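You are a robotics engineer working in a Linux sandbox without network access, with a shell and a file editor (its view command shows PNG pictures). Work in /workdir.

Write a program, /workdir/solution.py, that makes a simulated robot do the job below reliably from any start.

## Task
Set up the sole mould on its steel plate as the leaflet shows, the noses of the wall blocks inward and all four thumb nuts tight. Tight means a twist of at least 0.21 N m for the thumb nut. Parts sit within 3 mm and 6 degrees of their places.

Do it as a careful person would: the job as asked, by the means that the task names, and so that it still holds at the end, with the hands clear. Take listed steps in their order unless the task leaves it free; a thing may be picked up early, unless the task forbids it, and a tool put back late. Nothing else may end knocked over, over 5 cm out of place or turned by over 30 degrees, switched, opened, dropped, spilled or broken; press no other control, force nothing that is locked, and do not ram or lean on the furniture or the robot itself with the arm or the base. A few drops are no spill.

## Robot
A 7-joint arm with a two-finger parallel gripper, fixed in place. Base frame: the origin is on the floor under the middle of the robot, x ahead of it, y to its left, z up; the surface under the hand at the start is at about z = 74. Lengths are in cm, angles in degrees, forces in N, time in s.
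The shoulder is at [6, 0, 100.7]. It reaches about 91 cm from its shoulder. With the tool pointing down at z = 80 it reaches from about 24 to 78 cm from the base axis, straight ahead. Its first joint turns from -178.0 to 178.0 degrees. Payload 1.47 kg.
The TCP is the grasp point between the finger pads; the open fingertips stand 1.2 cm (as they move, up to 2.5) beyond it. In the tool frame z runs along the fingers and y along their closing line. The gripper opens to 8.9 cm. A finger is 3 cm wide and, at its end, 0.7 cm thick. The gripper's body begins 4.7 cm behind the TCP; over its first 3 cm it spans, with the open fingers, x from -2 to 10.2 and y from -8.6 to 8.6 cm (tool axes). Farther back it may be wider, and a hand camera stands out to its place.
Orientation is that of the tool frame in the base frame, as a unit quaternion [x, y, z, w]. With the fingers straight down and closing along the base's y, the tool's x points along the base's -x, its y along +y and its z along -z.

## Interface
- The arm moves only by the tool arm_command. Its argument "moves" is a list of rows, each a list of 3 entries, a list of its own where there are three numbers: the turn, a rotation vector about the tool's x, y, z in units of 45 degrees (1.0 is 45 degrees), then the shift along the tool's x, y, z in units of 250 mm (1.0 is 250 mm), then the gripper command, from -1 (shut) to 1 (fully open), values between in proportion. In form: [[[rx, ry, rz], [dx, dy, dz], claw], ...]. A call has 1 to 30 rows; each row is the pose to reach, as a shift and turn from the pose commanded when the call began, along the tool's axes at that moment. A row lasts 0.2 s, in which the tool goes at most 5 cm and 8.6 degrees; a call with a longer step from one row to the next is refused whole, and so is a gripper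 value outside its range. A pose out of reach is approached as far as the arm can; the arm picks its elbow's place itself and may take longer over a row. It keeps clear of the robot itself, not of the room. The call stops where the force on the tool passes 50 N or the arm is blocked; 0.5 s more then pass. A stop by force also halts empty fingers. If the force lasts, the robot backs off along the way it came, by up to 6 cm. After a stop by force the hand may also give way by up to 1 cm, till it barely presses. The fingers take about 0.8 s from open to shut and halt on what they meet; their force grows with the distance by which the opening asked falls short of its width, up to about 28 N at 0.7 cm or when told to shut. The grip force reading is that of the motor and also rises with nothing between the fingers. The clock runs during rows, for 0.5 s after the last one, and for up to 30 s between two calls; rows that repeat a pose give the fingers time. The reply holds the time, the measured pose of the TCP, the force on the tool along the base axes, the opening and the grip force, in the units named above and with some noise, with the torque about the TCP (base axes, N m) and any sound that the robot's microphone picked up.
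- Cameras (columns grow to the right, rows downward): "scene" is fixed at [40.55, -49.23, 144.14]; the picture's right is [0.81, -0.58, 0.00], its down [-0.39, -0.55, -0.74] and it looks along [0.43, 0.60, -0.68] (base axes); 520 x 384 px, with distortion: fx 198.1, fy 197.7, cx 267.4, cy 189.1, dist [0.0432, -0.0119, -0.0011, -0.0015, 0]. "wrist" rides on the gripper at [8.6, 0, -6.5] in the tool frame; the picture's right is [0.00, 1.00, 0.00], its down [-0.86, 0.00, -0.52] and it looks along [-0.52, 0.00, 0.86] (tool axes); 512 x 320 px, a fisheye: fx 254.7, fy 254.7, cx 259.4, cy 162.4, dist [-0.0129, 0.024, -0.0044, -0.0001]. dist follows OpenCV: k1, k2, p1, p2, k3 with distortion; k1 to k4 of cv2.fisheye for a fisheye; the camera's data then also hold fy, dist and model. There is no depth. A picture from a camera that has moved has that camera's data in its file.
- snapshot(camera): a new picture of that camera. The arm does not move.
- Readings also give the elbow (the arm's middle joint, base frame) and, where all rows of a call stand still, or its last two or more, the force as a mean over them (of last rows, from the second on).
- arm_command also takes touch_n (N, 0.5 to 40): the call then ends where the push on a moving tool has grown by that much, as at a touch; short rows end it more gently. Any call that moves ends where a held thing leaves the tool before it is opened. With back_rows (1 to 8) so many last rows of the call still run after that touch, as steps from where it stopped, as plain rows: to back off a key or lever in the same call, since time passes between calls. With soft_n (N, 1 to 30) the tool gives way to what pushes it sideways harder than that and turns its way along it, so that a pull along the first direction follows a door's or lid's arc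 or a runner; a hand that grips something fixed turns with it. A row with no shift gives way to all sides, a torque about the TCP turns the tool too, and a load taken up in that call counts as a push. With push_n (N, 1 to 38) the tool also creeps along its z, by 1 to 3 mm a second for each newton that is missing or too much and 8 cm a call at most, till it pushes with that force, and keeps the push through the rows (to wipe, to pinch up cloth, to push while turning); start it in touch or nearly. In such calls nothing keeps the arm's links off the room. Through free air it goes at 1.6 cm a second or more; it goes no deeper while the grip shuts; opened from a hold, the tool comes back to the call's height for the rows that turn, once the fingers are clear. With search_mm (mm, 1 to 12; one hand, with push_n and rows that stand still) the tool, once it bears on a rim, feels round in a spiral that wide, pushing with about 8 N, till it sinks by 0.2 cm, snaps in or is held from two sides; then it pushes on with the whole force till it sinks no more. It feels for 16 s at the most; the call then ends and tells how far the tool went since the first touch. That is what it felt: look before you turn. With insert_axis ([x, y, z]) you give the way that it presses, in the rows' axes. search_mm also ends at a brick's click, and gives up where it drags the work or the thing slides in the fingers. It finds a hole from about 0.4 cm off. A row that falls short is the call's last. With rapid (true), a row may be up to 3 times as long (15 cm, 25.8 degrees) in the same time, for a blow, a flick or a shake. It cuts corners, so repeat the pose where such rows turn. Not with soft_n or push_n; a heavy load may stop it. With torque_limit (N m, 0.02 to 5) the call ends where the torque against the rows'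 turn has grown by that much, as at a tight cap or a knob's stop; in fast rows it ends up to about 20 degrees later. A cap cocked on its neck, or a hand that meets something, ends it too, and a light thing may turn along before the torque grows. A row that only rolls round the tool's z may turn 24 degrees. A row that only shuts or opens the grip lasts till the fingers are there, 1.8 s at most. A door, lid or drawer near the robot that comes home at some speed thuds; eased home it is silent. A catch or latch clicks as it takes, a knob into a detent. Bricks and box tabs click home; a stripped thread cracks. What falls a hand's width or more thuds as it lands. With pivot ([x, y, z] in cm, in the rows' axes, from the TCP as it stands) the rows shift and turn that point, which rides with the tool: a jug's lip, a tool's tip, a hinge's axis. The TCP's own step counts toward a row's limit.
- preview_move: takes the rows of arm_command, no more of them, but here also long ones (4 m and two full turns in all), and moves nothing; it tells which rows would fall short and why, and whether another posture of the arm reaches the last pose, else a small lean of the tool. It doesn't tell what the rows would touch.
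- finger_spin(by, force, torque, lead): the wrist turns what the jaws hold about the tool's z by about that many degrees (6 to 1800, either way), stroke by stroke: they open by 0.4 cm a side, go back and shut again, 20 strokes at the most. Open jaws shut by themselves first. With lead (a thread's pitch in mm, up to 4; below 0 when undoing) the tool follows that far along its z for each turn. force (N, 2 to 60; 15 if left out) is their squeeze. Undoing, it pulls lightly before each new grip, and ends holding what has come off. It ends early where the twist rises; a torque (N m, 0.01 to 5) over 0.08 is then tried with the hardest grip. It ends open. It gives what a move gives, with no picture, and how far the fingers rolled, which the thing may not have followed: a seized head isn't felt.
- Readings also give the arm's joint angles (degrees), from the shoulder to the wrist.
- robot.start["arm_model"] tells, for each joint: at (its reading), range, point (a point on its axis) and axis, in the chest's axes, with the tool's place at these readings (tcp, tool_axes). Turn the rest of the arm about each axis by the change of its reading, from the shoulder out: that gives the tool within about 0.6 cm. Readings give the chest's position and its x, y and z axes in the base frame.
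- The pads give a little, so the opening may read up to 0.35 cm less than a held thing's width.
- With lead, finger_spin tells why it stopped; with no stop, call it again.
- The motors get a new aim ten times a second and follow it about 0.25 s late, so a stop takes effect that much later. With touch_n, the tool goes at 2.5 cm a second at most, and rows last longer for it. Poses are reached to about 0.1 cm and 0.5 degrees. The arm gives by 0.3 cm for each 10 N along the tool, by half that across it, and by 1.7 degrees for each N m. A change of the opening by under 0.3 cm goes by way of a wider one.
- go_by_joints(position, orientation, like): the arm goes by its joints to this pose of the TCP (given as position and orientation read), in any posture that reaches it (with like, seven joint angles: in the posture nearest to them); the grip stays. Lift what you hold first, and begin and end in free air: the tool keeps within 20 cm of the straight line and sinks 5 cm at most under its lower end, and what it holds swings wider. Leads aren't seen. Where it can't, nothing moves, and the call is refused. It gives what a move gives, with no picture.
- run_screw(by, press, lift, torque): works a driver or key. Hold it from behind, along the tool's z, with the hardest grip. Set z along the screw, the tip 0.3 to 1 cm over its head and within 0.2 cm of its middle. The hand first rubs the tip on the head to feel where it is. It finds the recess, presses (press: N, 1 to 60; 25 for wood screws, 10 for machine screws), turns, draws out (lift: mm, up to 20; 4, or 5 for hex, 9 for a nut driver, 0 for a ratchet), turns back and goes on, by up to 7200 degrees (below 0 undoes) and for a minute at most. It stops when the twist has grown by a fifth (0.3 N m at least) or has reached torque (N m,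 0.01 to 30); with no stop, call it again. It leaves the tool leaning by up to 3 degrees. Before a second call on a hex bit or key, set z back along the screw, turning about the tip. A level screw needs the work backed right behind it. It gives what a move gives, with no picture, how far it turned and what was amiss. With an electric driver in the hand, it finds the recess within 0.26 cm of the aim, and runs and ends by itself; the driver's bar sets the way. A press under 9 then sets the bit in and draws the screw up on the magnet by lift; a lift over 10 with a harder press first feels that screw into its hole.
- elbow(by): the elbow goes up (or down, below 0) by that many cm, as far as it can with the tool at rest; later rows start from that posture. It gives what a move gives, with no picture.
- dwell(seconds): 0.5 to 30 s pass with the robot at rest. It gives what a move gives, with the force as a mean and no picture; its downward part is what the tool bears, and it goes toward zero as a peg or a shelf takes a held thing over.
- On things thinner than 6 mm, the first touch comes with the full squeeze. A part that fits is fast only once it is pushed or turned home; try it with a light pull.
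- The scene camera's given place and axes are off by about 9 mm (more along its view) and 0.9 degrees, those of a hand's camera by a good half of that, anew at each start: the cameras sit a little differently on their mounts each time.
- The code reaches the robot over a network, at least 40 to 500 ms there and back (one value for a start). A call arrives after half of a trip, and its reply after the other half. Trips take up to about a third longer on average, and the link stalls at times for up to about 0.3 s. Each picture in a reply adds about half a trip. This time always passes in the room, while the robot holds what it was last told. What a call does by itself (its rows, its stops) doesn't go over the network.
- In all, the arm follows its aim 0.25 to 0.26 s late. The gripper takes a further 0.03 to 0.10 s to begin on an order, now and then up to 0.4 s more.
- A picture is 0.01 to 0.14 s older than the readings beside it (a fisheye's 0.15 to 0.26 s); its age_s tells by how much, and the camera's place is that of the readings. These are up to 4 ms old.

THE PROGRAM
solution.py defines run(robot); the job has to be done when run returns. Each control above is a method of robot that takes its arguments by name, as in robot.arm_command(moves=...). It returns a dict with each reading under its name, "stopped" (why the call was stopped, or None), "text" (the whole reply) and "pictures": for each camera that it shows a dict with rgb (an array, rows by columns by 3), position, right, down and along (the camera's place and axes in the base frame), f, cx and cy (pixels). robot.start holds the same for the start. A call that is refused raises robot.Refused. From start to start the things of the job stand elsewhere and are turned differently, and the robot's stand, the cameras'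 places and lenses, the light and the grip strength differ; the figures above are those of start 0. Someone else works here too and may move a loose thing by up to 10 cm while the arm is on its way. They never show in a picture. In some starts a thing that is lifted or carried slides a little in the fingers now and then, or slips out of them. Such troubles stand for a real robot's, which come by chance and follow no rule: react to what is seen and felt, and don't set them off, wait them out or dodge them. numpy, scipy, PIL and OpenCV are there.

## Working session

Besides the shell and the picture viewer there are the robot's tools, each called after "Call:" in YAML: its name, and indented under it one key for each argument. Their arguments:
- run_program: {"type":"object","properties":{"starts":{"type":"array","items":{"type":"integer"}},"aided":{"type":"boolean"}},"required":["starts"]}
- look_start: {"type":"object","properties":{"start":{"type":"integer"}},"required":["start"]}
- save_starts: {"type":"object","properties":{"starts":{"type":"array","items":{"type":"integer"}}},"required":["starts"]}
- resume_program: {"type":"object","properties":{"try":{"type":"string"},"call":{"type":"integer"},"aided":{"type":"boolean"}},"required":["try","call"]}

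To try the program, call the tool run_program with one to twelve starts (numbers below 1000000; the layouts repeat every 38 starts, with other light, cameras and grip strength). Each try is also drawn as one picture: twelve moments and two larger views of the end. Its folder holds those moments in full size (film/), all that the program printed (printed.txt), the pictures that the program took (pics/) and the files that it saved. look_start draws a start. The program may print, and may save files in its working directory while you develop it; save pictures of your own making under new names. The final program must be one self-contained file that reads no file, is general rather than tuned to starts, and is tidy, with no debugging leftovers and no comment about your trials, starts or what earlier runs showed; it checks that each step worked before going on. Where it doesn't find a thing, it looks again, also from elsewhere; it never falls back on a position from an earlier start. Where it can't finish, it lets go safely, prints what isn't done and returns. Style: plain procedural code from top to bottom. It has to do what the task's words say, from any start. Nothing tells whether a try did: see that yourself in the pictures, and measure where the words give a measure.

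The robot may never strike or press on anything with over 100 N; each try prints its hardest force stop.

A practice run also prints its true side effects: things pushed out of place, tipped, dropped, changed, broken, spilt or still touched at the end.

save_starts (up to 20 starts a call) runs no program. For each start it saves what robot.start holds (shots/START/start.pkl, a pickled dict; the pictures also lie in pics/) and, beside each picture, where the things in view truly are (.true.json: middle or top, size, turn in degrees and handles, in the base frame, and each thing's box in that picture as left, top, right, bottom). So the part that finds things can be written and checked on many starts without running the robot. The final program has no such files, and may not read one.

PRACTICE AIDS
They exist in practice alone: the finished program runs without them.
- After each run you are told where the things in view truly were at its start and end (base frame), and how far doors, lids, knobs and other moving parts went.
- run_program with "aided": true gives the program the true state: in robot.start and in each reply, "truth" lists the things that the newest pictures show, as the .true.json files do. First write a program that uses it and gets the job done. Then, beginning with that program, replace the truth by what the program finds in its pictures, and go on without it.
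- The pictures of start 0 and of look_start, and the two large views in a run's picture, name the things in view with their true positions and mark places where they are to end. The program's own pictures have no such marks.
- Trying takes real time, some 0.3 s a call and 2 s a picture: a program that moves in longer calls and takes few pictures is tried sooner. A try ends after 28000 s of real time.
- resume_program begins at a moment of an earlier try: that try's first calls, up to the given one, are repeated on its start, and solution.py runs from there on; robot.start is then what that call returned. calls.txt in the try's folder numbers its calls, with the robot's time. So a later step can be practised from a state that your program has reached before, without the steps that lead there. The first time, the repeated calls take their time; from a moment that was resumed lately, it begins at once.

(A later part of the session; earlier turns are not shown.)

```bash
cd /workdir && cat src/5_survey.py src/7_steps.py; cat tools/dev_tail.py tools/droptest.py tools/leandrop.py
```

```text
# ---------------------------------------------------------------- finding the plate and the parts

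# Distance, roll and lean of the views of the plate, and the spots round it at which the camera looks for parts.
PLATE_VIEWS = [(26, 0, 31), (28, -60, 0), (26, -130, 0), (30, -90, 25),
               (24, 0, 0), (30, 90, 25), (26, 130, 0), (28, 60, 0)]
SURVEY_SPOTS = [(-44, -18), (-44, 12), (-24, 10), (-18, -18), (0, 12), (8, -18), (26, 12), (46, 10), (40, -18)]


def bench_frame(job):
    """A frame on the bench under the plate's middle, with x along the plate and y away from the robot."""
    plate = job['plate']
    flip = 0 if plate[:2, 1] @ (plate[:3, 3] - SHOULDER)[:2] > 0 else 180
    return plate @ pose(z=-PLATE_THICKNESS, yaw=flip)


def beside_plate(job, points):
    """How far these points are from the plate, seen from above."""
    return norm(np.maximum(np.abs(apply(inv(job['plate']), points)[..., :2]) - PLATE_HALF, 0), axis=-1)


def within_ground(job, point):
    """How far a point lies inside the ground on which the parts were found (below 0 outside)."""
    return cv2.pointPolygonTest(job['ground'], point[:2].tolist(), True)


def distance_to(part, point):
    """How far a point lies outside the part's outline, seen from above (below 0 inside)."""
    outline = np.float32(apply(part['pose'], np.pad(SHAPES[part['name']]['outline'], ((0, 0), (0, 1))))[:, :2])
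    return -cv2.pointPolygonTest(outline, point[:2].tolist(), True)


def look_at(job, target, distance, roll=0, lean=31):
    job['opening'] = FULL_GAP
    go(job, view_pose(job, target, distance, roll, lean))
    return look(job)


def survey(job, shift=0):
    """Pictures of the whole bench; with a shift, from other places."""
    frame = bench_frame(job)
    return [look_at(job, apply(frame, [x + shift, y, 0]), 35, 4 * shift) for x, y in SURVEY_SPOTS]


def locate_plate(job):
    """Find the plate, calibrate the camera's mount on all that is seen, measure the plate; gives views and features."""
    for bearing in (12, 40, -20, 70, -50):
        views = [look_at(job, apply(pose(*SHOULDER[:2], 0, bearing), [52, 0, BENCH_Z]), 42)]
        job['plate'], score = find_plate(views[0], np.arange(0, 360, 4))
        print('PLATE', untwist(job['plate']).round(1), score)  #D
        if score < 0.3:
            continue
        close = [look_at(job, job['plate'][:3, 3], *way) for way in PLATE_VIEWS]
        job['plate'], score = find_plate(close[0], yaw_of(job['plate']) + np.arange(-8, 8.1))
        if score < 0.4:
            continue
        views += close + survey(job)
        pairs = match_features(views)
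        job['mount'] = calibrate_mount(pairs)
        for view in views:
            view['camera'] = view['given'] @ job['mount']
        rough, _ = find_plate(close[0], yaw_of(job['plate']) + np.arange(-4, 4.1, 0.5))
        fits = [fit(close, PLATE, rough @ pose(yaw=yaw), [1, 1, 0.5, 0, 0, 3], reaches=(4, 3, 2, 1.5, 1.5))
                for yaw in (0, 180)]
        job['plate'], support = max(fits, key=lambda result: result[1])
        print('PLATE', untwist(job['plate']).round(2), score, [round(f[1], 2) for f in fits], untwist(job['mount']).round(2))  #D
        if support > 0.55:
            return views, triangulate(pairs, job['mount'])
    raise GiveUp('the mould plate was not found')


def merit_of(part):
    return part['score'] * part['support']


def find_on_bench(job, views, name, frame, half, count):
    """Well-fitting parts of this name that stand upright beside the plate."""
    found = [part for z in KINDS[name].get('lies_at', [0])
             for part in find_upright(views, name, frame @ pose(z=z), half, count)]
    if len(views) < 5: print('   FIND', name, [(f['pose'][:3, 3].round(1).tolist(), round(float(f['score']), 2), round(float(f['support']), 2)) for f in found])  #D
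    return [part for part in found if part['score'] > 0.38 and part['support'] > 0.55
            and radius_of(part['pose'][:3, 3]) < 95 and beside_plate(job, part['pose'][:3, 3]) > 0.5]


def list_loose_parts(job, views):
    """List what still lies on the bench: the best matches that do not overlap."""
    wanted = {name: sum(step[0] == name for step in job['to do']) for name in KINDS}
    found = [part for name, count in wanted.items() if count
             for part in find_on_bench(job, views, name, bench_frame(job), (64, 40), count + 3)]
    job['loose'] = []
    for part in sorted(found, key=merit_of, reverse=True):
        if wanted[part['name']] and all(distance_to(other, part['pose'][:3, 3]) > 1 for other in job['loose']):
            job['loose'].append(part)
            wanted[part['name']] -= 1
    print('LOOSE', [(p['name'][:5], round(float(p['score']), 2), round(float(p['support']), 2)) for p in job['loose']], 'MISSING', {k: v for k, v in wanted.items() if v})  #D


def known_things(job):
    """The loose and the fitted parts, and the wooden rests on which the covers lay."""
    return job['loose'] + job['placed'] + job['rests']


def map_bench(job):
    """Find the plate and the parts, the tall things to keep clear of, and the ground on which parts may be set down."""
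    views, features = locate_plate(job)
    list_loose_parts(job, views)
    frame = bench_frame(job)
    corners = apply(frame, corners_of([*-PLATE_HALF, 0], [*PLATE_HALF, 0]))
    bodies = np.vstack([corners] + [body_points(part) for part in job['loose']])
    tall = np.vstack([leaflet_points(features, frame), bin_points(views, frame)])
    job['tall'] = tall[KDTree(bodies[:, :2]).query(tall[:, :2])[0] > 2.5]
    job['rests'] = [dict(name='cover rest', pose=part['pose'] @ pose(z=-1)) for part in job['loose']
                    if part['pose'][2, 3] > frame[2, 3] + 0.5]
    job['ground'] = cv2.convexHull(np.float32(bodies[:, :2]))
    job['inner'] = radius_of(frame[:3, 3]) + 9


def find_near(job, name, point, half, distance, sides, enough):
    """The part of this name, if any, within half of a point; looks from these sides till it shows well upright."""
    spot, views = np.r_[point[:2], bench_frame(job)[2, 3]], []
    for roll, lean in sides:
        views.append(look_at(job, point, distance, roll, lean))
        found = [new for new in find_on_bench(job, views, name, pose(*spot), (half, half), 4)
                 if all(distance_to(other, new['pose'][:3, 3]) > 0.5 for other in job['loose'] + job['placed'])]
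        if any(new['support'] > enough for new in found):
            break
    else:
        for tumbled in find_anyhow(views, name, spot, (half, half), known_things(job), job['tall']):
            if all(new['support'] + 0.1 < tumbled['support'] for new in found):
                return tumbled
    return max(found, key=merit_of, default=None)


def find_again(job, part):
    """Look for a part round where it was, then closely at how it lies; if it is gone it is struck from the list."""
    name = part['name']
    job['loose'] = [other for other in job['loose'] if other is not part]
    point = np.r_[part['pose'][:2, 3], bench_frame(job)[2, 3]]
    new = find_near(job, name, point, 16, 28, [(0, 31), (70, 10), (-70, 10)], 0.75)
    if new:
        distance = 19 + SHAPES[name]['radius'] / 2
        new = find_near(job, name, middle_of(new), 3, distance, [(-110, 0), (0, 0), (110, 0)], 1)
    if new:
        print('   FOUND', name, middle_of(new).round(1), 'tilt', round(np.degrees(np.arccos(new['pose'][2, 2].clip(-1, 1)))), round(new['support'], 2), DEV['n'], true_offset(name, new['pose']))  #D
        job['loose'].append(dict(new, failed=part['failed'] if norm(middle_of(new) - middle_of(part)) < 1 else []))


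def is_missing(job, name):
    return sum(part['name'] == name for part in job['loose']) < sum(step[0] == name for step in job['to do'])


def search_bench(job, name, shift):
    """Survey the whole bench anew for a missing part, however it lies."""
    views = survey(job, shift)
    list_loose_parts(job, views)
    if is_missing(job, name):
        found = []
        for x, y in [(0, 0), *SURVEY_SPOTS]:
            spot = apply(bench_frame(job), [x, y, 0])
            nearest = sorted(views, key=lambda view: norm(apply(view['camera'], [0, 0, 35]) - spot))[:3]
            found += find_anyhow(nearest, name, spot, (18, 18), known_things(job), job['tall'])
        found = [part for part in found if within_ground(job, part['pose'][:3, 3]) > -10]
        for part in sorted(found, key=merit_of, reverse=True)[:3]:
            if is_missing(job, name):
                find_again(job, part)


# ---------------------------------------------------------------- the job

# Twists for the nuts in N m: one that ends the spin, one that will do for fingers that slip, and a last try for more.
NUT_TORQUE, LEAST_TORQUE, EXTRA_TORQUE = 0.30, 0.25, 0.36
PITCH = 0.125


def spin(job, by, **options):
    """Turn the nut between the fingers along its thread; gives how far that takes it down, and whether it is tight."""
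    reply = note(job, job['robot'].finger_spin(by=by, lead=10 * PITCH * float(np.sign(by)), **options))
    job['opening'] = reply['finger_gap']
    print('   spin', DEV['n'], reply['finger_gap'], extra(reply))  #D
    return PITCH * np.copysign(reply['fingers rolled'], by) / 360, 'twist' in (reply['stopped'] or '')


def tighten(job, target):
    """Spin the held nut down its stud, backing off if it binds early; tells whether it got tight."""
    height = min(KINDS['thumb nut']['rests_at'], height_over(job, target))
    held, job['held'] = job['held'], None
    for _ in range(8):
        sunk, tight = spin(job, 1800, torque=NUT_TORQUE if height > -0.25 else LEAST_TORQUE)
        height -= sunk
        print('   spun', untwist(inv(target) @ job['tool'] @ held).round(2), round(height, 2))  #D
        if job['opening'] < 1.5:
            return False
        if tight and height < 0.3:
            spin(job, 40, torque=EXTRA_TORQUE)
            return True
        if tight:
            height -= spin(job, -540)[0]
        straight(job, pose(z=target[2, 3] + max(0, height) - (job['tool'] @ held)[2, 3]) @ job['tool'])
    raise GiveUp('a thumb nut turns on its stud but does not get tight')


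def is_at(name, seen, place):
    """Whether a part of this name, seen at this pose, sits in this place."""
    turns = [norm(untwist(inv(target) @ seen)[3:]) for target in same_places(KINDS[name], place)]
    shift = seen[:3, 3] - place[:3, 3]
    turn = min(turns) if KINDS[name]['period'] else tilt_of(seen)
    return norm(shift[:2]) < 0.3 and abs(shift[2]) < 0.3 and turn < 6


def is_on_stud(part, place):
    return part['name'] == 'thumb nut' and part['pose'][2, 2] > 0.98 and norm((part['pose'] - place)[:2, 3]) < 0.7


def sits_right(job, name, target):
    """Whether a part of this name shows at its place, at the first look or from the sides."""
    kind, views = KINDS[name], []
    for roll in (None, 60, -60):
        views.append(look(job) if roll is None else look_at(job, target[:3, 3], 22, roll, 10))
        seen, support = fit(views, kind['shape'], target, [0.2, 0.2, 0.2, 3, 3, 2 * bool(kind['period'])],
                            top_only=True)
        print('   placed', untwist(inv(target) @ seen).round(2), round(support, 2), DEV['n'], true_offset(name, target))  #D
        if support > 0.55 and is_at(name, seen, target):
            return True
    return False


def bring(job, plan, place):
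    """Pick a part up and put it in its place, or set it aside for a better grip. A nut on its stud is not lifted."""
    part, target = plan['part'], plan['target']
    on_stud = is_on_stud(part, place)
    if not pick_up(job, plan):
        part['failed'].append(part['pose'] @ plan['hold'])
        find_again(job, part)
    elif on_stud or target is not None and lower_into(job, part, target):
        job['fast'] = part['name'] != 'thumb nut' or tighten(job, place)
        part['pose'] = place if on_stud else target
        let_go(job, plan['width'])
        if not job['fast'] or not sits_right(job, part['name'], part['pose']):
            find_again(job, part)
    else:
        set_aside(job, part, place)


def look_for_dropped(job, part):
    """Look for the part that has left the fingers, a little way back along the hand's path."""
    print(f"The {part['name']} slipped out of the fingers; looking for it.")
    lost = (job['tool'] @ job['held'])[:3, 3]
    print('   SLIPPED', apply(inv(job['plate']), lost).round(1), DEV['n'], job['reading']['stopped'])  #D
    back = part['pose'][:3, 3] - lost
    part['pose'] = pose(*lost + back * 6 / max(6, norm(back)))
    let_go(job, job['reading']['finger_gap'])
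    find_again(job, part)


def fit_part(job, name, place):
    """Get a part of this name into its place, however often that takes; gives the part."""
    shifts, job['fast'] = [8, -8], name != 'thumb nut'
    for _ in range(21):
        parts = [part for part in job['loose'] if part['name'] == name]
        for part in parts:
            if job['fast'] and is_at(name, part['pose'], place):
                return part
            if is_on_stud(part, place):
                part['pose'] = pose(z=(part['pose'] - place)[2, 3]) @ place
        in_the_way = [part for part in parts if beside_plate(job, part['pose'][:3, 3]) < 1]
        plans = [plan for part in in_the_way or parts for plan in plan_grasps(job, part, place)]
        if shifts and (is_missing(job, name) or not plans):
            search_bench(job, name, shifts.pop())
            continue
        if not plans:
            raise GiveUp(f'the {name} cannot be gripped where it lies' if parts else f'no {name} was found')
        plan = min(plans, key=lambda plan: plan['cost'] + norm((plan['part']['pose'] - place)[:2, 3]) / 30)
        print(name, plan['part']['pose'][:3, 3].round(1), 'r', radius_of(plan['part']['pose'][:3, 3]).round(1), 'tilt', round(tilt_of(plan['part']['pose'])), plan['key'], round(plan['cost'], 1), 'direct' if plan['target'] is not None else 'fetch', DEV['n'])  #D
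        try:
            bring(job, plan, place)
        except Slipped:
            plan['part']['failed'].append(plan['lying'] @ plan['hold'])
            look_for_dropped(job, plan['part'])
    raise GiveUp(f'the {name} does not go into its place')


def withdraw(job):
    """Put down whatever is still held, and raise the hand clear."""
    if job['held'] is not None:
        job['held'] = None
        straight(job, pose(z=BENCH_Z - job['tool'][2, 3]) @ job['tool'], step=0.5, touch_n=4)
        let_go(job, job['reading']['finger_gap'])
    straight(job, raised(job['tool'], empty_hand_lift(job['tool']) + 5), step=3)


def run(robot):
    job = dict(robot=robot, mount=np.eye(4), opening=FULL_GAP, inner=np.inf, held=None, loose=[], placed=[], rests=[],
               tall=np.zeros((0, 3)))
    job['to do'] = [(name, place) for name, kind in KINDS.items() for place in kind['places']]
    DEV['J'] = job  #D
    note(job, robot.start)
    try:
        map_bench(job)
        while job['to do']:
            name, place = job['to do'][0]
            checkpoint(job)  #D
            part = fit_part(job, name, job['plate'] @ place)
            job['loose'] = [other for other in job['loose'] if other is not part]
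            job['placed'].append(part)
            job['to do'].pop(0)
        print('The mould is set up and its four thumb nuts are tight.')
    except Exception as trouble:
        traceback.print_exc(file=sys.stdout)  #D
        print(f'Stopped: {trouble}. Not fitted: {", ".join(name for name, _ in job["to do"])}.')
    withdraw(job)


import pickle, time, os, sys, traceback
np.set_printoptions(suppress=True, linewidth=200)
DEV = dict(views=[], truth={}, n=0, points={})
class Spy:
    def __init__(s, r): s.r = r; s.start = r.start; s.Refused = r.Refused; s.keep(r.start)
    def keep(s, reply):
        for t in reply.get('truth') or []:
            DEV['truth'][(t['name'], tuple(t['centre']))] = t
        if reply.get('truth'): DEV['last'] = reply['truth']
    def __getattr__(s, name):
        def call(**kw):
            reply = getattr(s.r, name)(**kw); DEV['n'] += 1; s.keep(reply)
            DEV.setdefault('log', []).append((DEV['n'], name, {k: v for k, v in kw.items() if k != 'moves'}, len(kw.get('moves', [])), {k: v for k, v in reply.items() if k not in ('pictures', 'truth')}))
            if reply.get('stopped') and not ('as much as was asked' in reply['stopped'] or 'search_mm' in kw or name == 'finger_spin'): print('  #%d STOP' % DEV['n'], name, reply['stopped'][:200])
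            if 'out of reach' in reply['text']: print('  #%d' % DEV['n'], extra(reply)[:170])
            if 'sound' in reply['text'] or 'heard' in reply['text']: print('  #%d' % DEV['n'], extra(reply)[:170])
            return reply
        return call
def extra(reply): return ' / '.join(l for l in reply['text'].split('\n') if not l.startswith(('t:', 'position', 'orientation', 'wrist_force', 'torque:', 'finger_gap', 'grasp_force', 'joint', 'elbow', 'chest')))
def plain(job): return pickle.loads(pickle.dumps({k: v for k, v in job.items() if k not in ('robot', 'reading')}))
def checkpoint(job): DEV['points'][DEV['n']] = plain(job)
def dump():
    DEV['job'] = plain(DEV.pop('J')); pickle.dump(DEV, open('dev.pkl', 'wb'))
_look = look
def look(job):
    v = _look(job)
    DEV['views'].append(dict(n=DEV['n'], picture=v['lens'], gap=job['reading']['finger_gap'], mount=job['mount'], joints=job['reading']['joint angles'], truth=DEV.get('last'), held=job.get('held')))
    return v
_run = run
def run(robot):
    t = time.time()
    so = sys.stdout; sys.stdout = open('log.txt', 'w', buffering=1)
    try: _run(Spy(robot))
    except Exception as e:
        traceback.print_exc(file=sys.stdout); print('EXC', repr(e)[:200], file=so)
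    finally: sys.stdout = so; dump(); print(open('log.txt').read().strip().split('\n')[-1][:200]); print('real %.0f s, cpu %.0f s, %d calls' % (time.time() - t, time.process_time(), DEV['n']))
def true_offset(name, placed, axes=None):
    c = apply(placed, [0, 0, KINDS[name]['shape']['height'] / 2])
    ts = [t for t in DEV.get('last') or [] if t['name'] == name]
    if not ts: return ''
    t = min(ts, key=lambda t: norm(t['centre'] - c)); d = np.array(t['centre']) - c
    if norm(d) > 12: return ''
    per = KINDS[name]['period'] or 1
    return 'TRUE %s yaw %.0f tilt %s' % ((d @ (placed if axes is None else axes)[:3, :3]).round(1), (t.get('yaw', 0) - yaw_of(placed) + 45) % 90 - 45 if per > 1 else 0, t.get('tilt'))
_checkpoint = checkpoint
def checkpoint(job):
    _checkpoint(job)
    if len(job['to do']) <= DEV.get('leave', 0): raise SystemError('dev stop')

RND = np.random.default_rng(); DEV['t0'] = time.time()
class Again(Exception): pass
_lower_into = lower_into
def drop(job, part, target):
    start = job['tool'] @ job['held']
    a, b = to_polar(start @ DOWN), to_polar(target @ DOWN)
    share = RND.uniform(0.35, 1.0)
    radius, bearing = np.clip(a[0] + (b[0] - a[0]) * share + RND.uniform(-4, 4), 38, 66), a[1] + (b[1] - a[1]) * share + RND.uniform(-14, 14)
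    polar = to_polar(job['tool']); polar[:2] = radius, bearing; polar[3] = RND.uniform(-100, 100); polar[4:] = 0
    tool = from_polar(polar)
    tool = turned_about(tool[:3, 3], tool[:3, 1] * RND.uniform(-35, 35) * min(1, 5 / SHAPES[part['name']]['radius'])) @ tool
    if strain(job, pose(z=5) @ tool, FULL_SPAN) > 3: tool = from_polar(polar)
    mid = tool @ job['held']
    way = pose(yaw=bearing + RND.choice([-70, 70]))[:3, 0]
    pts = apply(mid, SHAPES[part['name']]['points'])
    ahead = np.vstack([pts, pts + 6 * way])
    mid[2, 3] += job['plate'][2, 3] + np.interp(beside_plate(job, ahead).min(), (4, 10), (6.7, 3.5)) + RND.uniform(0, 1) - pts[:, 2].min()
    carry(job, part, mid)
    held, job['held'] = job['held'], None
    job['opening'] = min(FULL_GAP, job['reading']['finger_gap'] + 1)
    v = RND.uniform(0.5, 2.5) * way
    command(job, [raised(pose(*v * k) @ job['tool'], 0) for k in (1, 2, 3, 3)])
    job['held'] = held
    print('INJECT', part['name'], DEV['n'], 'real', round(time.time() - DEV['t0']))
    part['pose'] = mid
    look_for_dropped(job, part)
    raise Again
def lower_into(job, part, target):
    if not DEV.get('dropping'): return _lower_into(job, part, target)
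    print('UPRIGHT IN HAND', part['name'], true_offset(part['name'], job['tool'] @ job['held']))
    DEV['count'] += 1
    if DEV['count'] > DEV['drops']:
        set_aside(job, part, target); raise Again
    drop(job, part, target)
_search_bench = search_bench
def search_bench(job, name, shift):
    if not DEV.get('dropping'): return _search_bench(job, name, shift)
    print('WOULD SEARCH', name)
def _run(robot):
    job = dict(robot=robot, mount=np.eye(4), opening=FULL_GAP, inner=np.inf, held=None, loose=[], placed=[], rests=[], tall=np.zeros((0, 3)))
    job['to do'] = [(name, place) for name, kind in KINDS.items() for place in kind['places']]
    DEV['J'] = job; note(job, robot.start); map_bench(job)
    DEV.update(min(CONFIG, key=lambda c: abs(c['y'] - job['plate'][1, 3])))
    for _ in range(DEV['first']):
        name, place = job['to do'][0]
        part = fit_part(job, name, job['plate'] @ place)
        job['loose'] = [other for other in job['loose'] if other is not part]; job['placed'].append(part); job['to do'].pop(0)
    if not DEV['first']: job['rests'] = job['rests']
    DEV['dropping'] = True; todo = job['to do']; dead = []
    while time.time() - DEV['t0'] < DEV['limit']:
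        name = RND.choice(DEV['names'])
        same = [p for p in job['loose'] if p['name'] == name]
        if not any(p['name'] in DEV['names'] for p in job['loose']): break
        if not same: continue
        mine = same[RND.integers(len(same))]; others = [p for p in same if p is not mine]
        job['loose'] = [p for p in job['loose'] if not any(p is o for o in others)]; job['placed'] += others
        places = [s for s in todo if s[0] == name]; job['to do'] = [places[RND.integers(len(places))]]
        DEV['count'] = 0; print('=====', name); checkpoint(job)
        while DEV['count'] <= DEV['drops'] and time.time() - DEV['t0'] < DEV['limit']:
            try:
                fit_part(job, name, job['plate'] @ job['to do'][0][1]); print('FELL IN PLACE'); break
            except Again: checkpoint(job)
            except GiveUp as e:
                print('FAILED', e, DEV['n']); checkpoint(job); withdraw(job)
                job['placed'] += [p for p in job['loose'] if p['name'] == name]; job['loose'] = [p for p in job['loose'] if p['name'] != name]
                break
        job['placed'] = [p for p in job['placed'] if not any(p is o for o in others)]; job['loose'] += others
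    withdraw(job); print('end')
DEV.update(first=4, drops=3, limit=2700, names=['thumb nut'] * 3 + ['red wall block', 'blue wall block', 'green wall block'])
def turn_number():
    for k in range(99):
        try: os.mkdir(f'/tmp/turn_{TAG}_{k}'); return k
        except FileExistsError: pass
        except Exception: return int(RND.integers(5))
def drop(job, part, target):
    side = RND.choice([-1, 1]); sole = part['name'] == 'sole bed'
    post = pose(RND.choice([-8.8, 8.8]), 7 * side, 5.4, RND.uniform(-14, 14) if RND.random() < 0.75 or not sole else RND.uniform(0, 360))
    mid = job['plate'] @ post @ pose(-np.sign(post[0, 3]) * RND.uniform(0, 7), -side * (RND.uniform(2.0, 2.9) if sole else RND.uniform(1.0, 1.6)))
    mid = min((mid, mid @ pose(yaw=180)), key=lambda m: abs(to_polar(m @ inv(job['held']))[3]))
    carry(job, part, pose(z=1) @ mid); settle(job, tool_for(job, part, mid), 0.15)
    held, job['held'] = job['held'], None
    set_opening(job, min(FULL_GAP, job['reading']['finger_gap'] + 2))
    job['held'] = held
    print('INJECT', part['name'], DEV['n'], 'real', round(time.time() - DEV['t0']))
    part['pose'] = mid
    look_for_dropped(job, part)
    raise Again
DEV.update(limit=1600)
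CONFIG = [dict(y=42.2, first=0, drops=8, names=['sole bed']), dict(y=-1.0, first=0, drops=8, names=['sole bed']),
          dict(y=-16.0, first=10, drops=8, names=['slotted cover']), dict(y=30.8, first=10, drops=8, names=['slotted cover']),
          dict(y=-6.0, first=0, drops=8, names=['sole bed'])]
```

```bash
cd /workdir && cat src/3_vision.py; cat tools/off.py
```

```text
# ---------------------------------------------------------------- seeing

CAMERA_IN_TOOL = pose(8.63, 0, -6.49, 90) @ twist([0, 0, 0, -31.12, 0, 0])
LOOK_ALIKE_TURNS = [(0, 0, 180), (0, 0, 90), (0, 0, -90), (180, 0, 0)]


def tip_length(gap):
    """How far the fingertips stand beyond the TCP at this opening."""
    return np.sqrt(5.5 ** 2 - (gap / 2 - 0.9) ** 2) - 2.97


def hand_boxes(gap):
    """Fingers, knuckles, body and camera as boxes: lowest and highest x, |y| and z in the tool frame."""
    inner, tip = gap / 2, tip_length(gap)
    return np.array([[(-1.5, inner, tip - 4), (1.5, inner + 0.85, tip)],
                     [(-1.5, inner, tip - 4), (1.5, inner + 1.25, tip - 1.4)],
                     [(-2, inner, tip - 6), (2, inner + 2.2, tip - 3.7)],
                     [(-1.7, inner + 1, tip - 6), (1.7, inner + 4.5, tip - 4.6)],
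                     [(-3, 0, -25), (3, 8.6, -4.7)],
                     [(0, 0, -14), (11, 3.5, -4.7)]])


def sample(image, x, y):
    rows = len(x)
    if rows == 0:
        return np.zeros(x.shape + image.shape[2:])
    values = cv2.remap(image, np.float32(x).reshape(rows, -1), np.float32(y).reshape(rows, -1), cv2.INTER_LINEAR)
    return values.reshape(x.shape + image.shape[2:])


def project(view, points):
    lens = view['lens']
    local = apply(inv(view['camera']), points)
    radius = np.hypot(local[..., 0], local[..., 1]) + 1e-9
    angle = np.arctan2(radius, local[..., 2])
    scale = angle * np.polyval([*lens['dist'][::-1], 1], np.minimum(angle, 1.5) ** 2) / radius
    return np.stack([lens['cx'] + lens['f'] * scale * local[..., 0],
                     lens['cy'] + lens['fy'] * scale * local[..., 1]], -1)


def sight_lines(lens, pixels):
    """Unit vectors, in the camera's axes, through these pixels."""
    plane = (pixels - [lens['cx'], lens['cy']]) / [lens['f'], lens['fy']]
    radius = angle = norm(plane, axis=1) + 1e-9
    for _ in range(8):
        angle = radius / np.polyval([*lens['dist'][::-1], 1], angle ** 2)
    return np.c_[plane * (np.sin(angle) / radius)[:, None], np.cos(angle)]


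def make_view(picture, gap, mount):
    """A picture of the hand camera, balanced to grey, with its poses and a mask of what the fingers leave clear."""
    given = np.eye(4)
    axes = np.array([picture['right'], picture['down'], picture['along']]).T
    given[:3, :3], given[:3, 3] = Rotation.from_matrix(axes).as_matrix(), picture['position']
    image = picture['rgb'].astype(np.float32)
    greyish = image[(image.min(2) > 0.75 * image.max(2)) & (image.min(2) > 60)]
    if len(greyish) > 1000:
        image *= 150 / np.median(greyish, axis=0)
    view = dict(given=given, camera=given @ mount, tool=given @ inv(CAMERA_IN_TOOL), lens=picture, image=image)
    clear = np.zeros(image.shape[:2], np.uint8)
    cv2.circle(clear, (round(picture['cx']), round(picture['cy'])), round(1.07 * picture['f']), 1, -1)
    for side in (1, -1):
        for low, high in hand_boxes(gap)[:4]:
            corners = apply(view['tool'], corners_of(low, high) * [1, side, 1])
            cv2.fillConvexPoly(clear, cv2.convexHull(np.int32(project(view, corners))), 0)
    view['clear'] = cv2.erode(clear, np.ones((7, 7)), borderValue=0).astype(np.float32)
    return view


def facing_edges(shape, eye, chosen):
    """Which of the chosen edge points face this place (or these places), given in the shape's frame."""
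    sort, toward = shape['sort'][chosen], eye[..., None, :] - shape['points'][chosen]
    facing = (toward[..., :2] * shape['outward'][chosen]).sum(-1)
    facing_before = (toward[..., :2] * shape['outward_before'][chosen]).sum(-1)
    broad = 255 * shape['wall'][chosen] * facing / (toward ** 2).sum(-1) > 3.5
    near_side = np.isin(sort, (TOP, ON_TOP)) == (toward[..., 2] > 0)
    return np.select([sort == UPRIGHT, sort >= ON_TOP, near_side],
                     [facing * facing_before < 0, near_side, (facing <= 0) | broad], facing > 0)


def visible_edges(shape, eye):
    """The edge points that face this place and are not hidden by the shape itself."""
    chosen = np.flatnonzero(facing_edges(shape, eye, slice(None)))
    if eye[2] < shape['height'] + 3:
        return chosen
    points = shape['points'][chosen]
    toward = eye - points
    shares = np.outer((shape['height'] - points[:, 2]) / toward[:, 2], np.linspace(0, 1, int(10 * shape['height'])))
    rays = points[:, None] + toward[:, None] * shares[..., None]
    cells = (rays[..., :2] + shape['extent']) / RELIEF_CELL
    return chosen[(sample(shape['relief'], cells[..., 0], cells[..., 1]) < rays[..., 2] + 0.05).all(1)]


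def seek_edges(view, points, along, reach):
    """For each point the nearest strong edge within reach pixels: its pixel, its normal and its contrast."""
    pixels = project(view, points)
    tangent = project(view, points + 0.01 * along) - pixels
    tangent /= norm(tangent, axis=1, keepdims=True) + 1e-12
    normal = tangent[:, ::-1] * [1, -1]
    offsets = np.arange(-reach - 1, reach + 1.01, 0.25)
    grid = (pixels[:, None, None] + normal[:, None, None] * offsets[:, None, None]
            + tangent[:, None, None] * np.array([-1.2, -0.4, 0.4, 1.2])[:, None])
    profile = sample(view['image'], grid[..., 0], grid[..., 1]).mean(2)
    slope, offsets = norm(profile[:, 6:] - profile[:, :-6], axis=2), offsets[3:-3]
    middle = slope[:, 1:-1]
    merit = ((middle >= slope[:, :-2]) & (middle > slope[:, 2:])) * np.sqrt(middle)
    best = (merit * np.exp(-0.5 * (offsets[1:-1] / reach) ** 2)).argmax(1) + 1
    before, peak, after = (slope[np.arange(len(best)), best + k] for k in (-1, 0, 1))
    found = (merit.max(1) > 0) & (peak > 9)
    shift = offsets[best] + 0.125 * (before - after) / np.minimum(before - 2 * peak + after, -1e-6)
    return pixels + normal * (shift * found)[:, None], normal, peak * found


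def fit(views, shape, start, slack, pivot=None, reaches=(4, 3, 2, 1.5), top_only=False):
    """Move a shape till its edges lie on those in the views; gives its pose and the share of edge points that do.

    slack tells how far it may shift and turn in the axes of pivot, reaches how far off an edge is sought in each round.
    """
    pivot = start if pivot is None else pivot
    units = np.diag(slack)[np.flatnonzero(slack)]

    def moved(values):
        return pivot @ twist(values @ units) @ inv(pivot) @ start

    def misses(values):
        placed = moved(values)
        return np.concatenate([((project(view, apply(placed, points)) - pixels) * normal).sum(1)
                               for view, points, pixels, normal, _ in matches])

    values = np.zeros(len(units))
    for reach in reaches:
        placed, matches = moved(values), []
        for view in views:
            chosen = visible_edges(shape, apply(inv(placed), view['camera'][:3, 3]))
            chosen = chosen[np.isin(shape['sort'][chosen], (TOP, ON_TOP)) | (not top_only)]
            chosen = chosen[sample(view['clear'], *project(view, apply(placed, shape['points'][chosen])).T) > 0.5]
            if len(chosen) > 0:
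                points, along = shape['points'][chosen], shape['along'][chosen] @ placed[:3, :3].T
                matches.append((view, points, *seek_edges(view, apply(placed, points), along, reach)))
        if sum(len(match[1]) for match in matches) < 20:
            return start, 0.0
        contrast = np.concatenate([match[4] for match in matches])
        miss = misses(values)
        slopes = np.array([misses(values + 1e-3 * unit) - miss for unit in np.eye(len(units))]).T / 1e-3
        step = np.zeros(len(units))
        for spread in reach * np.array([1, 0.6, 0.35, 0.35, 0.35, 0.35, 0.35, 0.35]):
            weight = np.minimum(contrast / 40, 1) / (1 + ((miss + slopes @ step) / spread) ** 2) ** 2
            step = -np.linalg.solve(slopes.T @ (slopes * weight[:, None]) + np.eye(len(units)),
                                    slopes.T @ (weight * miss) + values)
        values += step
    return moved(values), np.mean((contrast > 0) & (np.abs(misses(values)) < 0.9))


def from_above(views, frame, half, cell):
    """The xy plane of frame, out to half, as the views show it, and a mask of where they do."""
    x, y = np.meshgrid(*(np.arange(-h, h + cell / 2, cell) for h in half))
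    points = apply(frame, np.stack([x, y, 0 * x], -1))
    image, best = np.full(x.shape + (3,), 150, np.float32), np.zeros(x.shape)
    for view in views:
        u, v = np.moveaxis(project(view, points), -1, 0)
        toward = view['camera'][:3, 3] - points
        merit = (sample(view['clear'], u, v) > 0.5) * toward[..., 2] / norm(toward, axis=2) ** 3
        merit[toward[..., 2] < 0.45 * norm(toward, axis=2)] = 0
        image[merit > best] = sample(view['image'], u, v)[merit > best]
        best = np.maximum(best, merit)
    return image, best > 0


def ramp(values, low, high):
    return np.clip((values - low) / (high - low), 0, 1).astype(np.float32)


def likeness(image, kind, cell):
    """How much each pixel of a picture from above looks like the top of this kind, from 0 to 1."""
    hue, saturation, value = cv2.split(cv2.cvtColor(image, cv2.COLOR_RGB2HSV))
    if 'hue' in kind:
        tolerance = 14 if kind['hue'] < 90 else 35
        tinted = ramp(np.abs(wrap(hue - kind['hue'])), 1.5 * tolerance, 0.7 * tolerance) * ramp(saturation, 0.15, 0.35)
        glinting = 0.9 * ramp(value, 180, 205) * ramp(saturation, 0.5, 0.4)
        return np.maximum(tinted, glinting) if kind['period'] == 0 else tinted
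    grey = ramp(saturation, 0.45, 0.3)
    if kind['shade'] == 'dark':
        return grey * ramp(value, 115, 90)
    if kind['shade'] == 'steel':
        return grey * ramp(value, 45, 65)
    around = cv2.medianBlur(np.uint8(np.clip(value * 0.7, 1, 255)), 2 * int(4.5 / cell) + 1) / 0.7
    return grey * ramp(value / around, 1.04, 1.16)


def correlate(image, points, weights, yaw, cell):
    """At each pixel, the weighted mean of the image over these points, turned by yaw and moved there."""
    cells = np.round(points @ pose(yaw=yaw)[:2, :2].T / cell).astype(int)
    half = np.abs(cells).max(0)
    kernel = np.zeros(2 * half[::-1] + 1, np.float32)
    np.add.at(kernel, tuple((cells + half).T[::-1]), weights / len(points))
    return cv2.filter2D(image, -1, kernel, borderType=cv2.BORDER_CONSTANT)


def best_places(score_at, yaws, frame, half, cell, apart, count):
    """The highest peaks of score_at(yaw), at least apart from each other, as (pose, score)."""
    best, best_yaw = score_at(yaws[0]), yaws[0]
    for yaw in yaws[1:]:
        score = score_at(yaw)
        best, best_yaw = np.maximum(best, score), np.where(score > best, yaw, best_yaw)
    best_yaw = np.broadcast_to(best_yaw, best.shape)
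    places = []
    for _ in range(count):
        row, column = np.unravel_index(best.argmax(), best.shape)
        places.append((frame @ pose(column * cell - half[0], row * cell - half[1], 0, best_yaw[row, column]),
                       best[row, column]))
        cv2.circle(best, (int(column), int(row)), int(apart / cell), -1.0, -1)
    return places


def find_plate(view, yaws):
    """The plate's pose by its dark ribs and white labels, and how well they match."""
    frame, half, cell = pose(*view['camera'][:2, 3], BENCH_Z + PLATE_THICKNESS + 0.3), (45, 45), 0.25
    image, seen = from_above([view], frame, half, cell)
    grey = np.log(cv2.GaussianBlur(image.mean(2), (0, 0), 0.6) + 10)
    seen = cv2.erode(np.uint8(seen), np.ones((9, 9)))
    dark = ramp(cv2.morphologyEx(grey, cv2.MORPH_BLACKHAT, np.ones((9, 9))), 0.1, 0.5) * seen
    light = ramp(cv2.morphologyEx(grey, cv2.MORPH_TOPHAT, np.ones((13, 13))), 0.1, 0.4) * seen
    dark, light = (cv2.GaussianBlur(layer, (0, 0), 0.8) for layer in (dark, light))
    ribs, labels, bare = (solid([(outline, 0, 1) for outline in outlines])['face']
                          for outlines in (RIBS, LABELS, [box(-12, 12, 1.5, 4), box(-12, 12, -4, -1.5)]))

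    def score_at(yaw):
        return (correlate(dark, ribs, 1, yaw, cell) - correlate(dark + light, bare, 1, yaw, cell)
                + 0.4 * correlate(light, labels, 1, yaw, cell))

    placed, score = best_places(score_at, yaws, frame, half, cell, 10, 1)[0]
    return pose(z=-0.3) @ placed, score


def edge_directions(image, known, blur):
    """The doubled direction of the picture's gradient as two layers, of length about 1 on an edge."""
    smooth = cv2.GaussianBlur(image, (0, 0), 0.7)
    across, down = cv2.Sobel(smooth, -1, 1, 0) / 8, cv2.Sobel(smooth, -1, 0, 1) / 8
    direction = ((across + 1j * down) ** 2).sum(2) / ((across ** 2 + down ** 2).sum(2) + 40) * known
    return [cv2.GaussianBlur(np.float32(part), (0, 0), blur) for part in (direction.real, direction.imag)]


def guess_upright(views, kind, frame, half, count):
    """Poses and scores at which a kind's top shows best, standing on frame's xy plane within half of its origin."""
    shape = kind['shape']
    cell = np.clip(max(shape['radius'] / 22, max(half) / 150), 0.12, 0.25)
    wider = np.add(half, shape['radius'] + 0.5)
    image, seen = from_above(views, frame @ pose(z=shape['height']), wider, cell)
    like = likeness(image, kind, cell) * seen
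    real, imaginary = edge_directions(image, cv2.erode(np.uint8(seen), np.ones((7, 7))), 0.6)
    rim = np.isin(shape['sort'], (TOP, ON_TOP))
    rim_points, rim_direction = shape['points'][rim, :2], (shape['outward'][rim] @ [1, 1j]) ** 2
    x, y = np.meshgrid(*(np.arange(-h, h + cell / 2, cell) for h in wider))
    allowed = np.float32((np.abs(x) <= half[0]) & (np.abs(y) <= half[1]))

    def score_at(yaw):
        weights = rim_direction * np.exp(2j * np.radians(yaw))
        edges = (correlate(real, rim_points, weights.real, yaw, cell)
                 + correlate(imaginary, rim_points, weights.imag, yaw, cell))
        return edges * correlate(like, shape['face'], 1, yaw, cell) * allowed

    yaws = np.arange(0, max(kind['period'], 1), min(8, np.degrees(2.5 * cell / shape['radius'])))
    return best_places(score_at, yaws, frame, wider, cell, max(2.5, 0.35 * shape['radius']), count)


def find_upright(views, name, frame, half, count):
    """Parts of this name that stand on the xy plane of frame within half of its origin."""
    kind, found = KINDS[name], []
    for guess, score in guess_upright(views, kind, frame, half, count):
        if score > 0.35:
            fits = [fit(views, kind['shape'], guess @ pose(yaw=yaw), [1, 1, 0, 0, 0, 10 * bool(kind['period'])])
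                    for yaw in ((0, 90, 180, 270) if 'block' in name else (0,))]
            placed, support = max(fits, key=lambda result: result[1])
            found.append(dict(name=name, pose=placed, support=support, score=score, failed=[]))
    return found


def match_poses(views, layers, shape, poses):
    """For many poses at once, how well the shape's edges and colour agree with the views."""
    chosen = np.arange(0, len(shape['points']), len(shape['points']) // 90 | 1)
    inside = np.pad(shape['face'][::len(shape['face']) // 20], ((0, 0), (0, 1)), constant_values=0.6 * shape['height'])
    turns, shifts = poses[:, :3, :3].transpose(0, 2, 1), poses[:, None, :3, 3]
    points, along = shape['points'][chosen] @ turns + shifts, shape['along'][chosen] @ turns
    edges, edge_count, colour, colour_count = np.zeros((4, len(poses)))
    for view, layer in zip(views, layers):
        pixels = project(view, points)
        tangent = (project(view, points + 0.02 * along) - pixels) @ [1, 1j]
        tangent = (tangent / (np.abs(tangent) + 1e-9)) ** 2
        found = sample(layer, pixels[..., 0], pixels[..., 1])
        shows = found[..., 3] * facing_edges(shape, ((view['camera'][:3, 3] - shifts) @ poses[:, :3, :3])[:, 0], chosen)
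        edges -= (shows * (found[..., 0] * tangent.real + found[..., 1] * tangent.imag)).sum(1)
        edge_count += shows.sum(1)
        found = sample(layer, *np.moveaxis(project(view, inside @ turns + shifts), -1, 0))
        colour += (found[..., 2] * found[..., 3]).sum(1)
        colour_count += found[..., 3].sum(1)
    return (0.15 + edges / (edge_count + 15)) * colour / (colour_count + 5)


def jittered(poses, shape, count, shift, swing, random):
    """Count copies of each pose; all but the first are shifted and swung at random (their ends by about swing)."""
    middle = np.array([0, 0, shape['height'] / 2])
    x, y, z = np.maximum(np.abs(shape['points'] - middle).max(0), shape['radius'] / 2)
    changes = np.tile(np.eye(4), (len(poses) * count, 1, 1))
    turns = random.normal(0, swing, (len(changes), 3)) / [max(y, z), max(x, z), max(x, y)]
    changes[:, :3, :3] = Rotation.from_rotvec(turns).as_matrix()
    changes[:, :3, 3] = middle - changes[:, :3, :3] @ middle + random.normal(0, shift, (len(changes), 3))
    changes[::count] = np.eye(4)
    return np.repeat(poses, count, 0) @ changes


def outside_of(parts, points):
    """Which of these points lie in none of the parts."""
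    outside = np.ones(len(points), bool)
    for part in parts:
        shape, local = SHAPES[part['name']], apply(inv(part['pose']), points)
        top = sample(shape['relief'], *((local[:, :2] + shape['extent']) / RELIEF_CELL).T)
        outside &= (top == 0) | (local[:, 2] < -0.3) | (local[:, 2] > top + 0.3)
    return outside


def evidence(view, kind, others, tall, blur):
    """A view as layers: edge directions, likeness to a kind (halved on known things of its colour), clear mask."""
    like = likeness(view['image'], kind, 0.11)
    covered = np.zeros_like(like)
    for pixel in project(view, tall).astype(int).tolist():
        cv2.circle(covered, pixel, 7, 1, -1)
    like *= 1 - covered / 2
    for other in others:
        shape, covered = SHAPES[other['name']], np.zeros_like(like)
        for z in np.linspace(0, shape['height'], 6):
            outline = apply(other['pose'], np.pad(shape['outline'], ((0, 0), (0, 1)), constant_values=z))
            cv2.fillPoly(covered, [np.int32(project(view, outline))], 1)
        unlike = 'shade' in kind and 'hue' in KINDS.get(other['name'], {})
        if (like * covered).sum() > 0.3 * covered.sum() and not unlike:
            like *= 1 - covered / 2
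    edges = edge_directions(view['image'], view['clear'], blur)
    return np.dstack([*edges, cv2.GaussianBlur(like, (0, 0), blur), view['clear']])


def find_anyhow(views, name, spot, half, others, tall):
    """The part of this name, if any, that lies in whatever way near a spot on the bench and is none of the others."""
    kind, shape, random = KINDS[name], SHAPES[name], np.random.default_rng()
    middle = np.array([0, 0, shape['height'] / 2])
    coarse, fine = ([evidence(view, kind, others, tall, blur) for view in views] for blur in (3, 1.2))

    def merits(poses, layers):
        middles = poses[:, :3, :3] @ middle + poses[:, :3, 3]
        return match_poses(views, layers, shape, poses) * outside_of(others, middles) * (middles[:, 2] > spot[2])

    def best_of(poses, layers, group, keep):
        """The best few of each group of so many poses."""
        ranks = np.argsort(-merits(poses, layers).reshape(-1, group))[:, :keep]
        return poses[(np.arange(0, len(poses), group)[:, None] + ranks).ravel()]

    seeds = np.array([guess for view in views for z in (0, 1.6, 3.2, 4.8) for guess, _ in
                      guess_upright([view], kind, pose(*spot) @ pose(z=z), half, 2 + 2 * len(kind['places']))])
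    starts = []
    for count, shift, swing, each in [(30, 0.4, 0.7, 1), (30, 0.4, 0.7, 30),
                                      (150, min(1, shape['radius'] / 4), 2.4, 80)]:
        poses = best_of(jittered(seeds, shape, count, shift, swing, random), coarse, count, each)
        for layers, keep, spreads in [(coarse, 80, (0.6, 0.5, 0.4, 0.3)), (fine, 30, (0.2, 0.12, 0.07))]:
            poses = best_of(poses, layers, len(poses), keep)
            for spread in spreads:
                poses = best_of(jittered(poses, shape, 30, 0.7 * spread, spread, random), layers, 30, 1)
        poses = best_of(poses, fine, len(poses), 3)
        starts += [*poses, *(poses[0] @ turned_about(middle, turn) for turn in LOOK_ALIKE_TURNS)]
    fits = [fit(views, shape, start, [0.5, 0.5, 0.5, 10, 10, 10 * bool(kind['period'])]) for start in starts]
    poses, support = (np.array(column) for column in zip(*fits))
    scores = merits(poses, fine)
    best = int(np.argmax(scores * support))
    print('   ANYHOW', name, untwist(poses[best]).round(1), 'tilt', round(tilt_of(poses[best])), round(scores[best], 2), round(support[best], 2), best)  #D
    if scores[best] < 0.3 or support[best] < 0.45:
        return []
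    part = dict(name=name, pose=poses[best], support=support[best], score=scores[best], failed=[])
    # Only a nut's edges tell which side is up; those of the sole bed's pocket are too faint for that.
    return [turned_over(part) if poses[best, 2, 2] < 0 and name != 'thumb nut' else part]


def match_features(views):
    """For each two views, their given camera poses and the sight lines to the features that both show."""
    sift = cv2.SIFT_create(900, contrastThreshold=0.02)
    features = []
    for view in views:
        grey = cv2.cvtColor(view['lens']['rgb'], cv2.COLOR_RGB2GRAY)
        grey, clear = (cv2.resize(layer, None, fx=2, fy=2, interpolation=cv2.INTER_CUBIC)
                       for layer in (grey, np.uint8(view['clear'])))
        points, descriptors = sift.detectAndCompute(grey, clear)
        if len(points) > 20:
            pixels = np.array([point.pt for point in points]) / 2 - 0.375
            features.append((view['given'], sight_lines(view['lens'], pixels), descriptors))
    pairs = []
    for i, (given_a, lines_a, descriptors_a) in enumerate(features):
        for given_b, lines_b, descriptors_b in features[:i]:
            good = [best for best, second in cv2.BFMatcher().knnMatch(descriptors_a, descriptors_b, k=2)
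                    if best.distance < 0.65 * second.distance]
            if len(good) >= 5 and norm((given_a - given_b)[:3, 3]) > 4:
                pairs.append((given_a, lines_a[[match.queryIdx for match in good]],
                              given_b, lines_b[[match.trainIdx for match in good]]))
    return pairs


def calibrate_mount(pairs):
    """How the camera truly sits on the hand: so that the sight lines to features seen twice meet."""
    def misses(six):
        pixels = [np.asarray(six) * 0.5]
        for given_a, lines_a, given_b, lines_b in pairs:
            a, b = given_a @ twist(six), given_b @ twist(six)
            base = (b - a)[:3, 3]
            normal_a, normal_b = np.cross(base, lines_a @ a[:3, :3].T), np.cross(base, lines_b @ b[:3, :3].T)
            pixels.append(255 * (normal_a * (lines_b @ b[:3, :3].T)).sum(1)
                          / np.sqrt((normal_a ** 2 + normal_b ** 2).sum(1) + 1e-9))
        return np.concatenate(pixels)

    six = np.zeros(6)
    for spread in (4, 1.5, 0.4):
        six = least_squares(misses, six, loss='cauchy', f_scale=spread, xtol=1e-4).x
    return twist(six)


def triangulate(pairs, mount):
    """The places of the features whose sight lines meet."""
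    places = []
    for given_a, lines_a, given_b, lines_b in pairs:
        a, b = given_a @ mount, given_b @ mount
        lines_a, lines_b, base = lines_a @ a[:3, :3].T, lines_b @ b[:3, :3].T, (b - a)[:3, 3]
        normal = np.cross(lines_a, lines_b)
        sine = norm(normal, axis=1) + 1e-9
        depth = (np.cross(base, lines_b) * normal).sum(1) / sine ** 2
        good = (np.abs(normal @ base) < 0.1 * sine) & (sine > 0.12) & (depth > 10)
        places.append((a[:3, 3] + lines_a * depth[:, None])[good])
    return np.vstack(places)


def leaflet_points(features, frame):
    """Points all over the leaning leaflet, from the printed features that stand high behind the plate."""
    local = apply(inv(frame), features)
    high = np.unique(np.round(local[(local[:, 2] > 2) & (local[:, 1] > 12) & (np.abs(local[:, 0]) < 35)], 0), axis=0)
    high = high[KDTree(high).query_ball_point(high, 4, return_length=True) >= 5] if len(high) else high
    if len(high) < 20:
        return np.zeros((0, 3))
    plane = least_squares(lambda p: p[0] + high[:, ::2] @ p[1:] - high[:, 1], [np.median(high[:, 1]), 0, 0],
                          loss='cauchy')
    x = high[np.abs(plane.fun) < 1, 0]
    grid = np.mgrid[x.min() - 3:x.max() + 3.5:1.0, 0:27:1.0].reshape(2, -1).T
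    return apply(frame, np.c_[grid[:, 0], plane.x[0] + grid @ plane.x[1:], grid[:, 1]])


def bin_points(views, frame):
    """Points that look red in all views that show them: the bin."""
    grid = apply(frame, np.mgrid[-70:70:1.5, -10:50:1.5, 3.5:13:1.5].reshape(3, -1).T)
    seen, red = np.zeros((2, len(grid)))
    for view in views:
        u, v = project(view, grid).T
        clear = sample(view['clear'], u, v) > 0.5
        seen += clear
        red += clear * sample(likeness(view['image'], KINDS['red wall block'], 1), u, v)
    return grid[(seen >= 2) & (red > 0.75 * seen)]


import glob,pickle,time,sys
exec(''.join(open(f).read() for f in sorted(glob.glob('/workdir/src/[1-7]*.py'))))
DEV=dict(n=0)
np.set_printoptions(suppress=True,linewidth=200)
def load(run):
    D=pickle.load(open(glob.glob(f'/workdir/runs/{run}')[0]+'/dev.pkl','rb'))
    V=[dict(make_view(v['picture'],v['gap'],D['job']['mount']),n=v['n'],gap=v['gap'],truth=v['truth']) for v in D['views']]
    return D,V
def draw(view,items=(),sc=2,crop=None):
    im=cv2.resize(view['lens']['rgb'][:,:,::-1],None,fx=sc,fy=sc,interpolation=cv2.INTER_CUBIC)
    for shape,P in items:
        ch=visible_edges(shape,apply(inv(P),view['camera'][:3,3])); uv=project(view,apply(P,shape['points'][ch]))
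        uv=uv[sample(view['clear'],*uv.T)>.5]
        for q in (uv+.5)*sc-.5: cv2.circle(im,tuple(np.int32(q*16)),10,(255,0,255),-1,cv2.LINE_AA,4)
    if crop: im=im[int(crop[1]*sc):int(crop[3]*sc),int(crop[0]*sc):int(crop[2]*sc)].copy()
    cv2.putText(im,str(view.get('n')),(5,20),0,0.6,(0,255,255),2)
    return im
def sheet(ims,nc=2):
    ims=list(ims)
    while len(ims)%nc: ims.append(ims[0]*0)
    cv2.imwrite('/workdir/tmp/a.png',np.vstack([np.hstack(ims[i:i+nc]) for i in range(0,len(ims),nc)]))

def pics(run,ns,mount,gap=8.9):
    import json
    out=[]
    for n in ns:
        f='/workdir/runs/%s/pics/%03d_wrist'%(run,n)
        p=json.load(open(f+'.json')); p['rgb']=cv2.imread(f+'.png')[:,:,::-1].copy()
        p.setdefault('f',p.get('fx'))
        out.append(dict(make_view(p,gap,mount),n=n,gap=gap))
    return out
```

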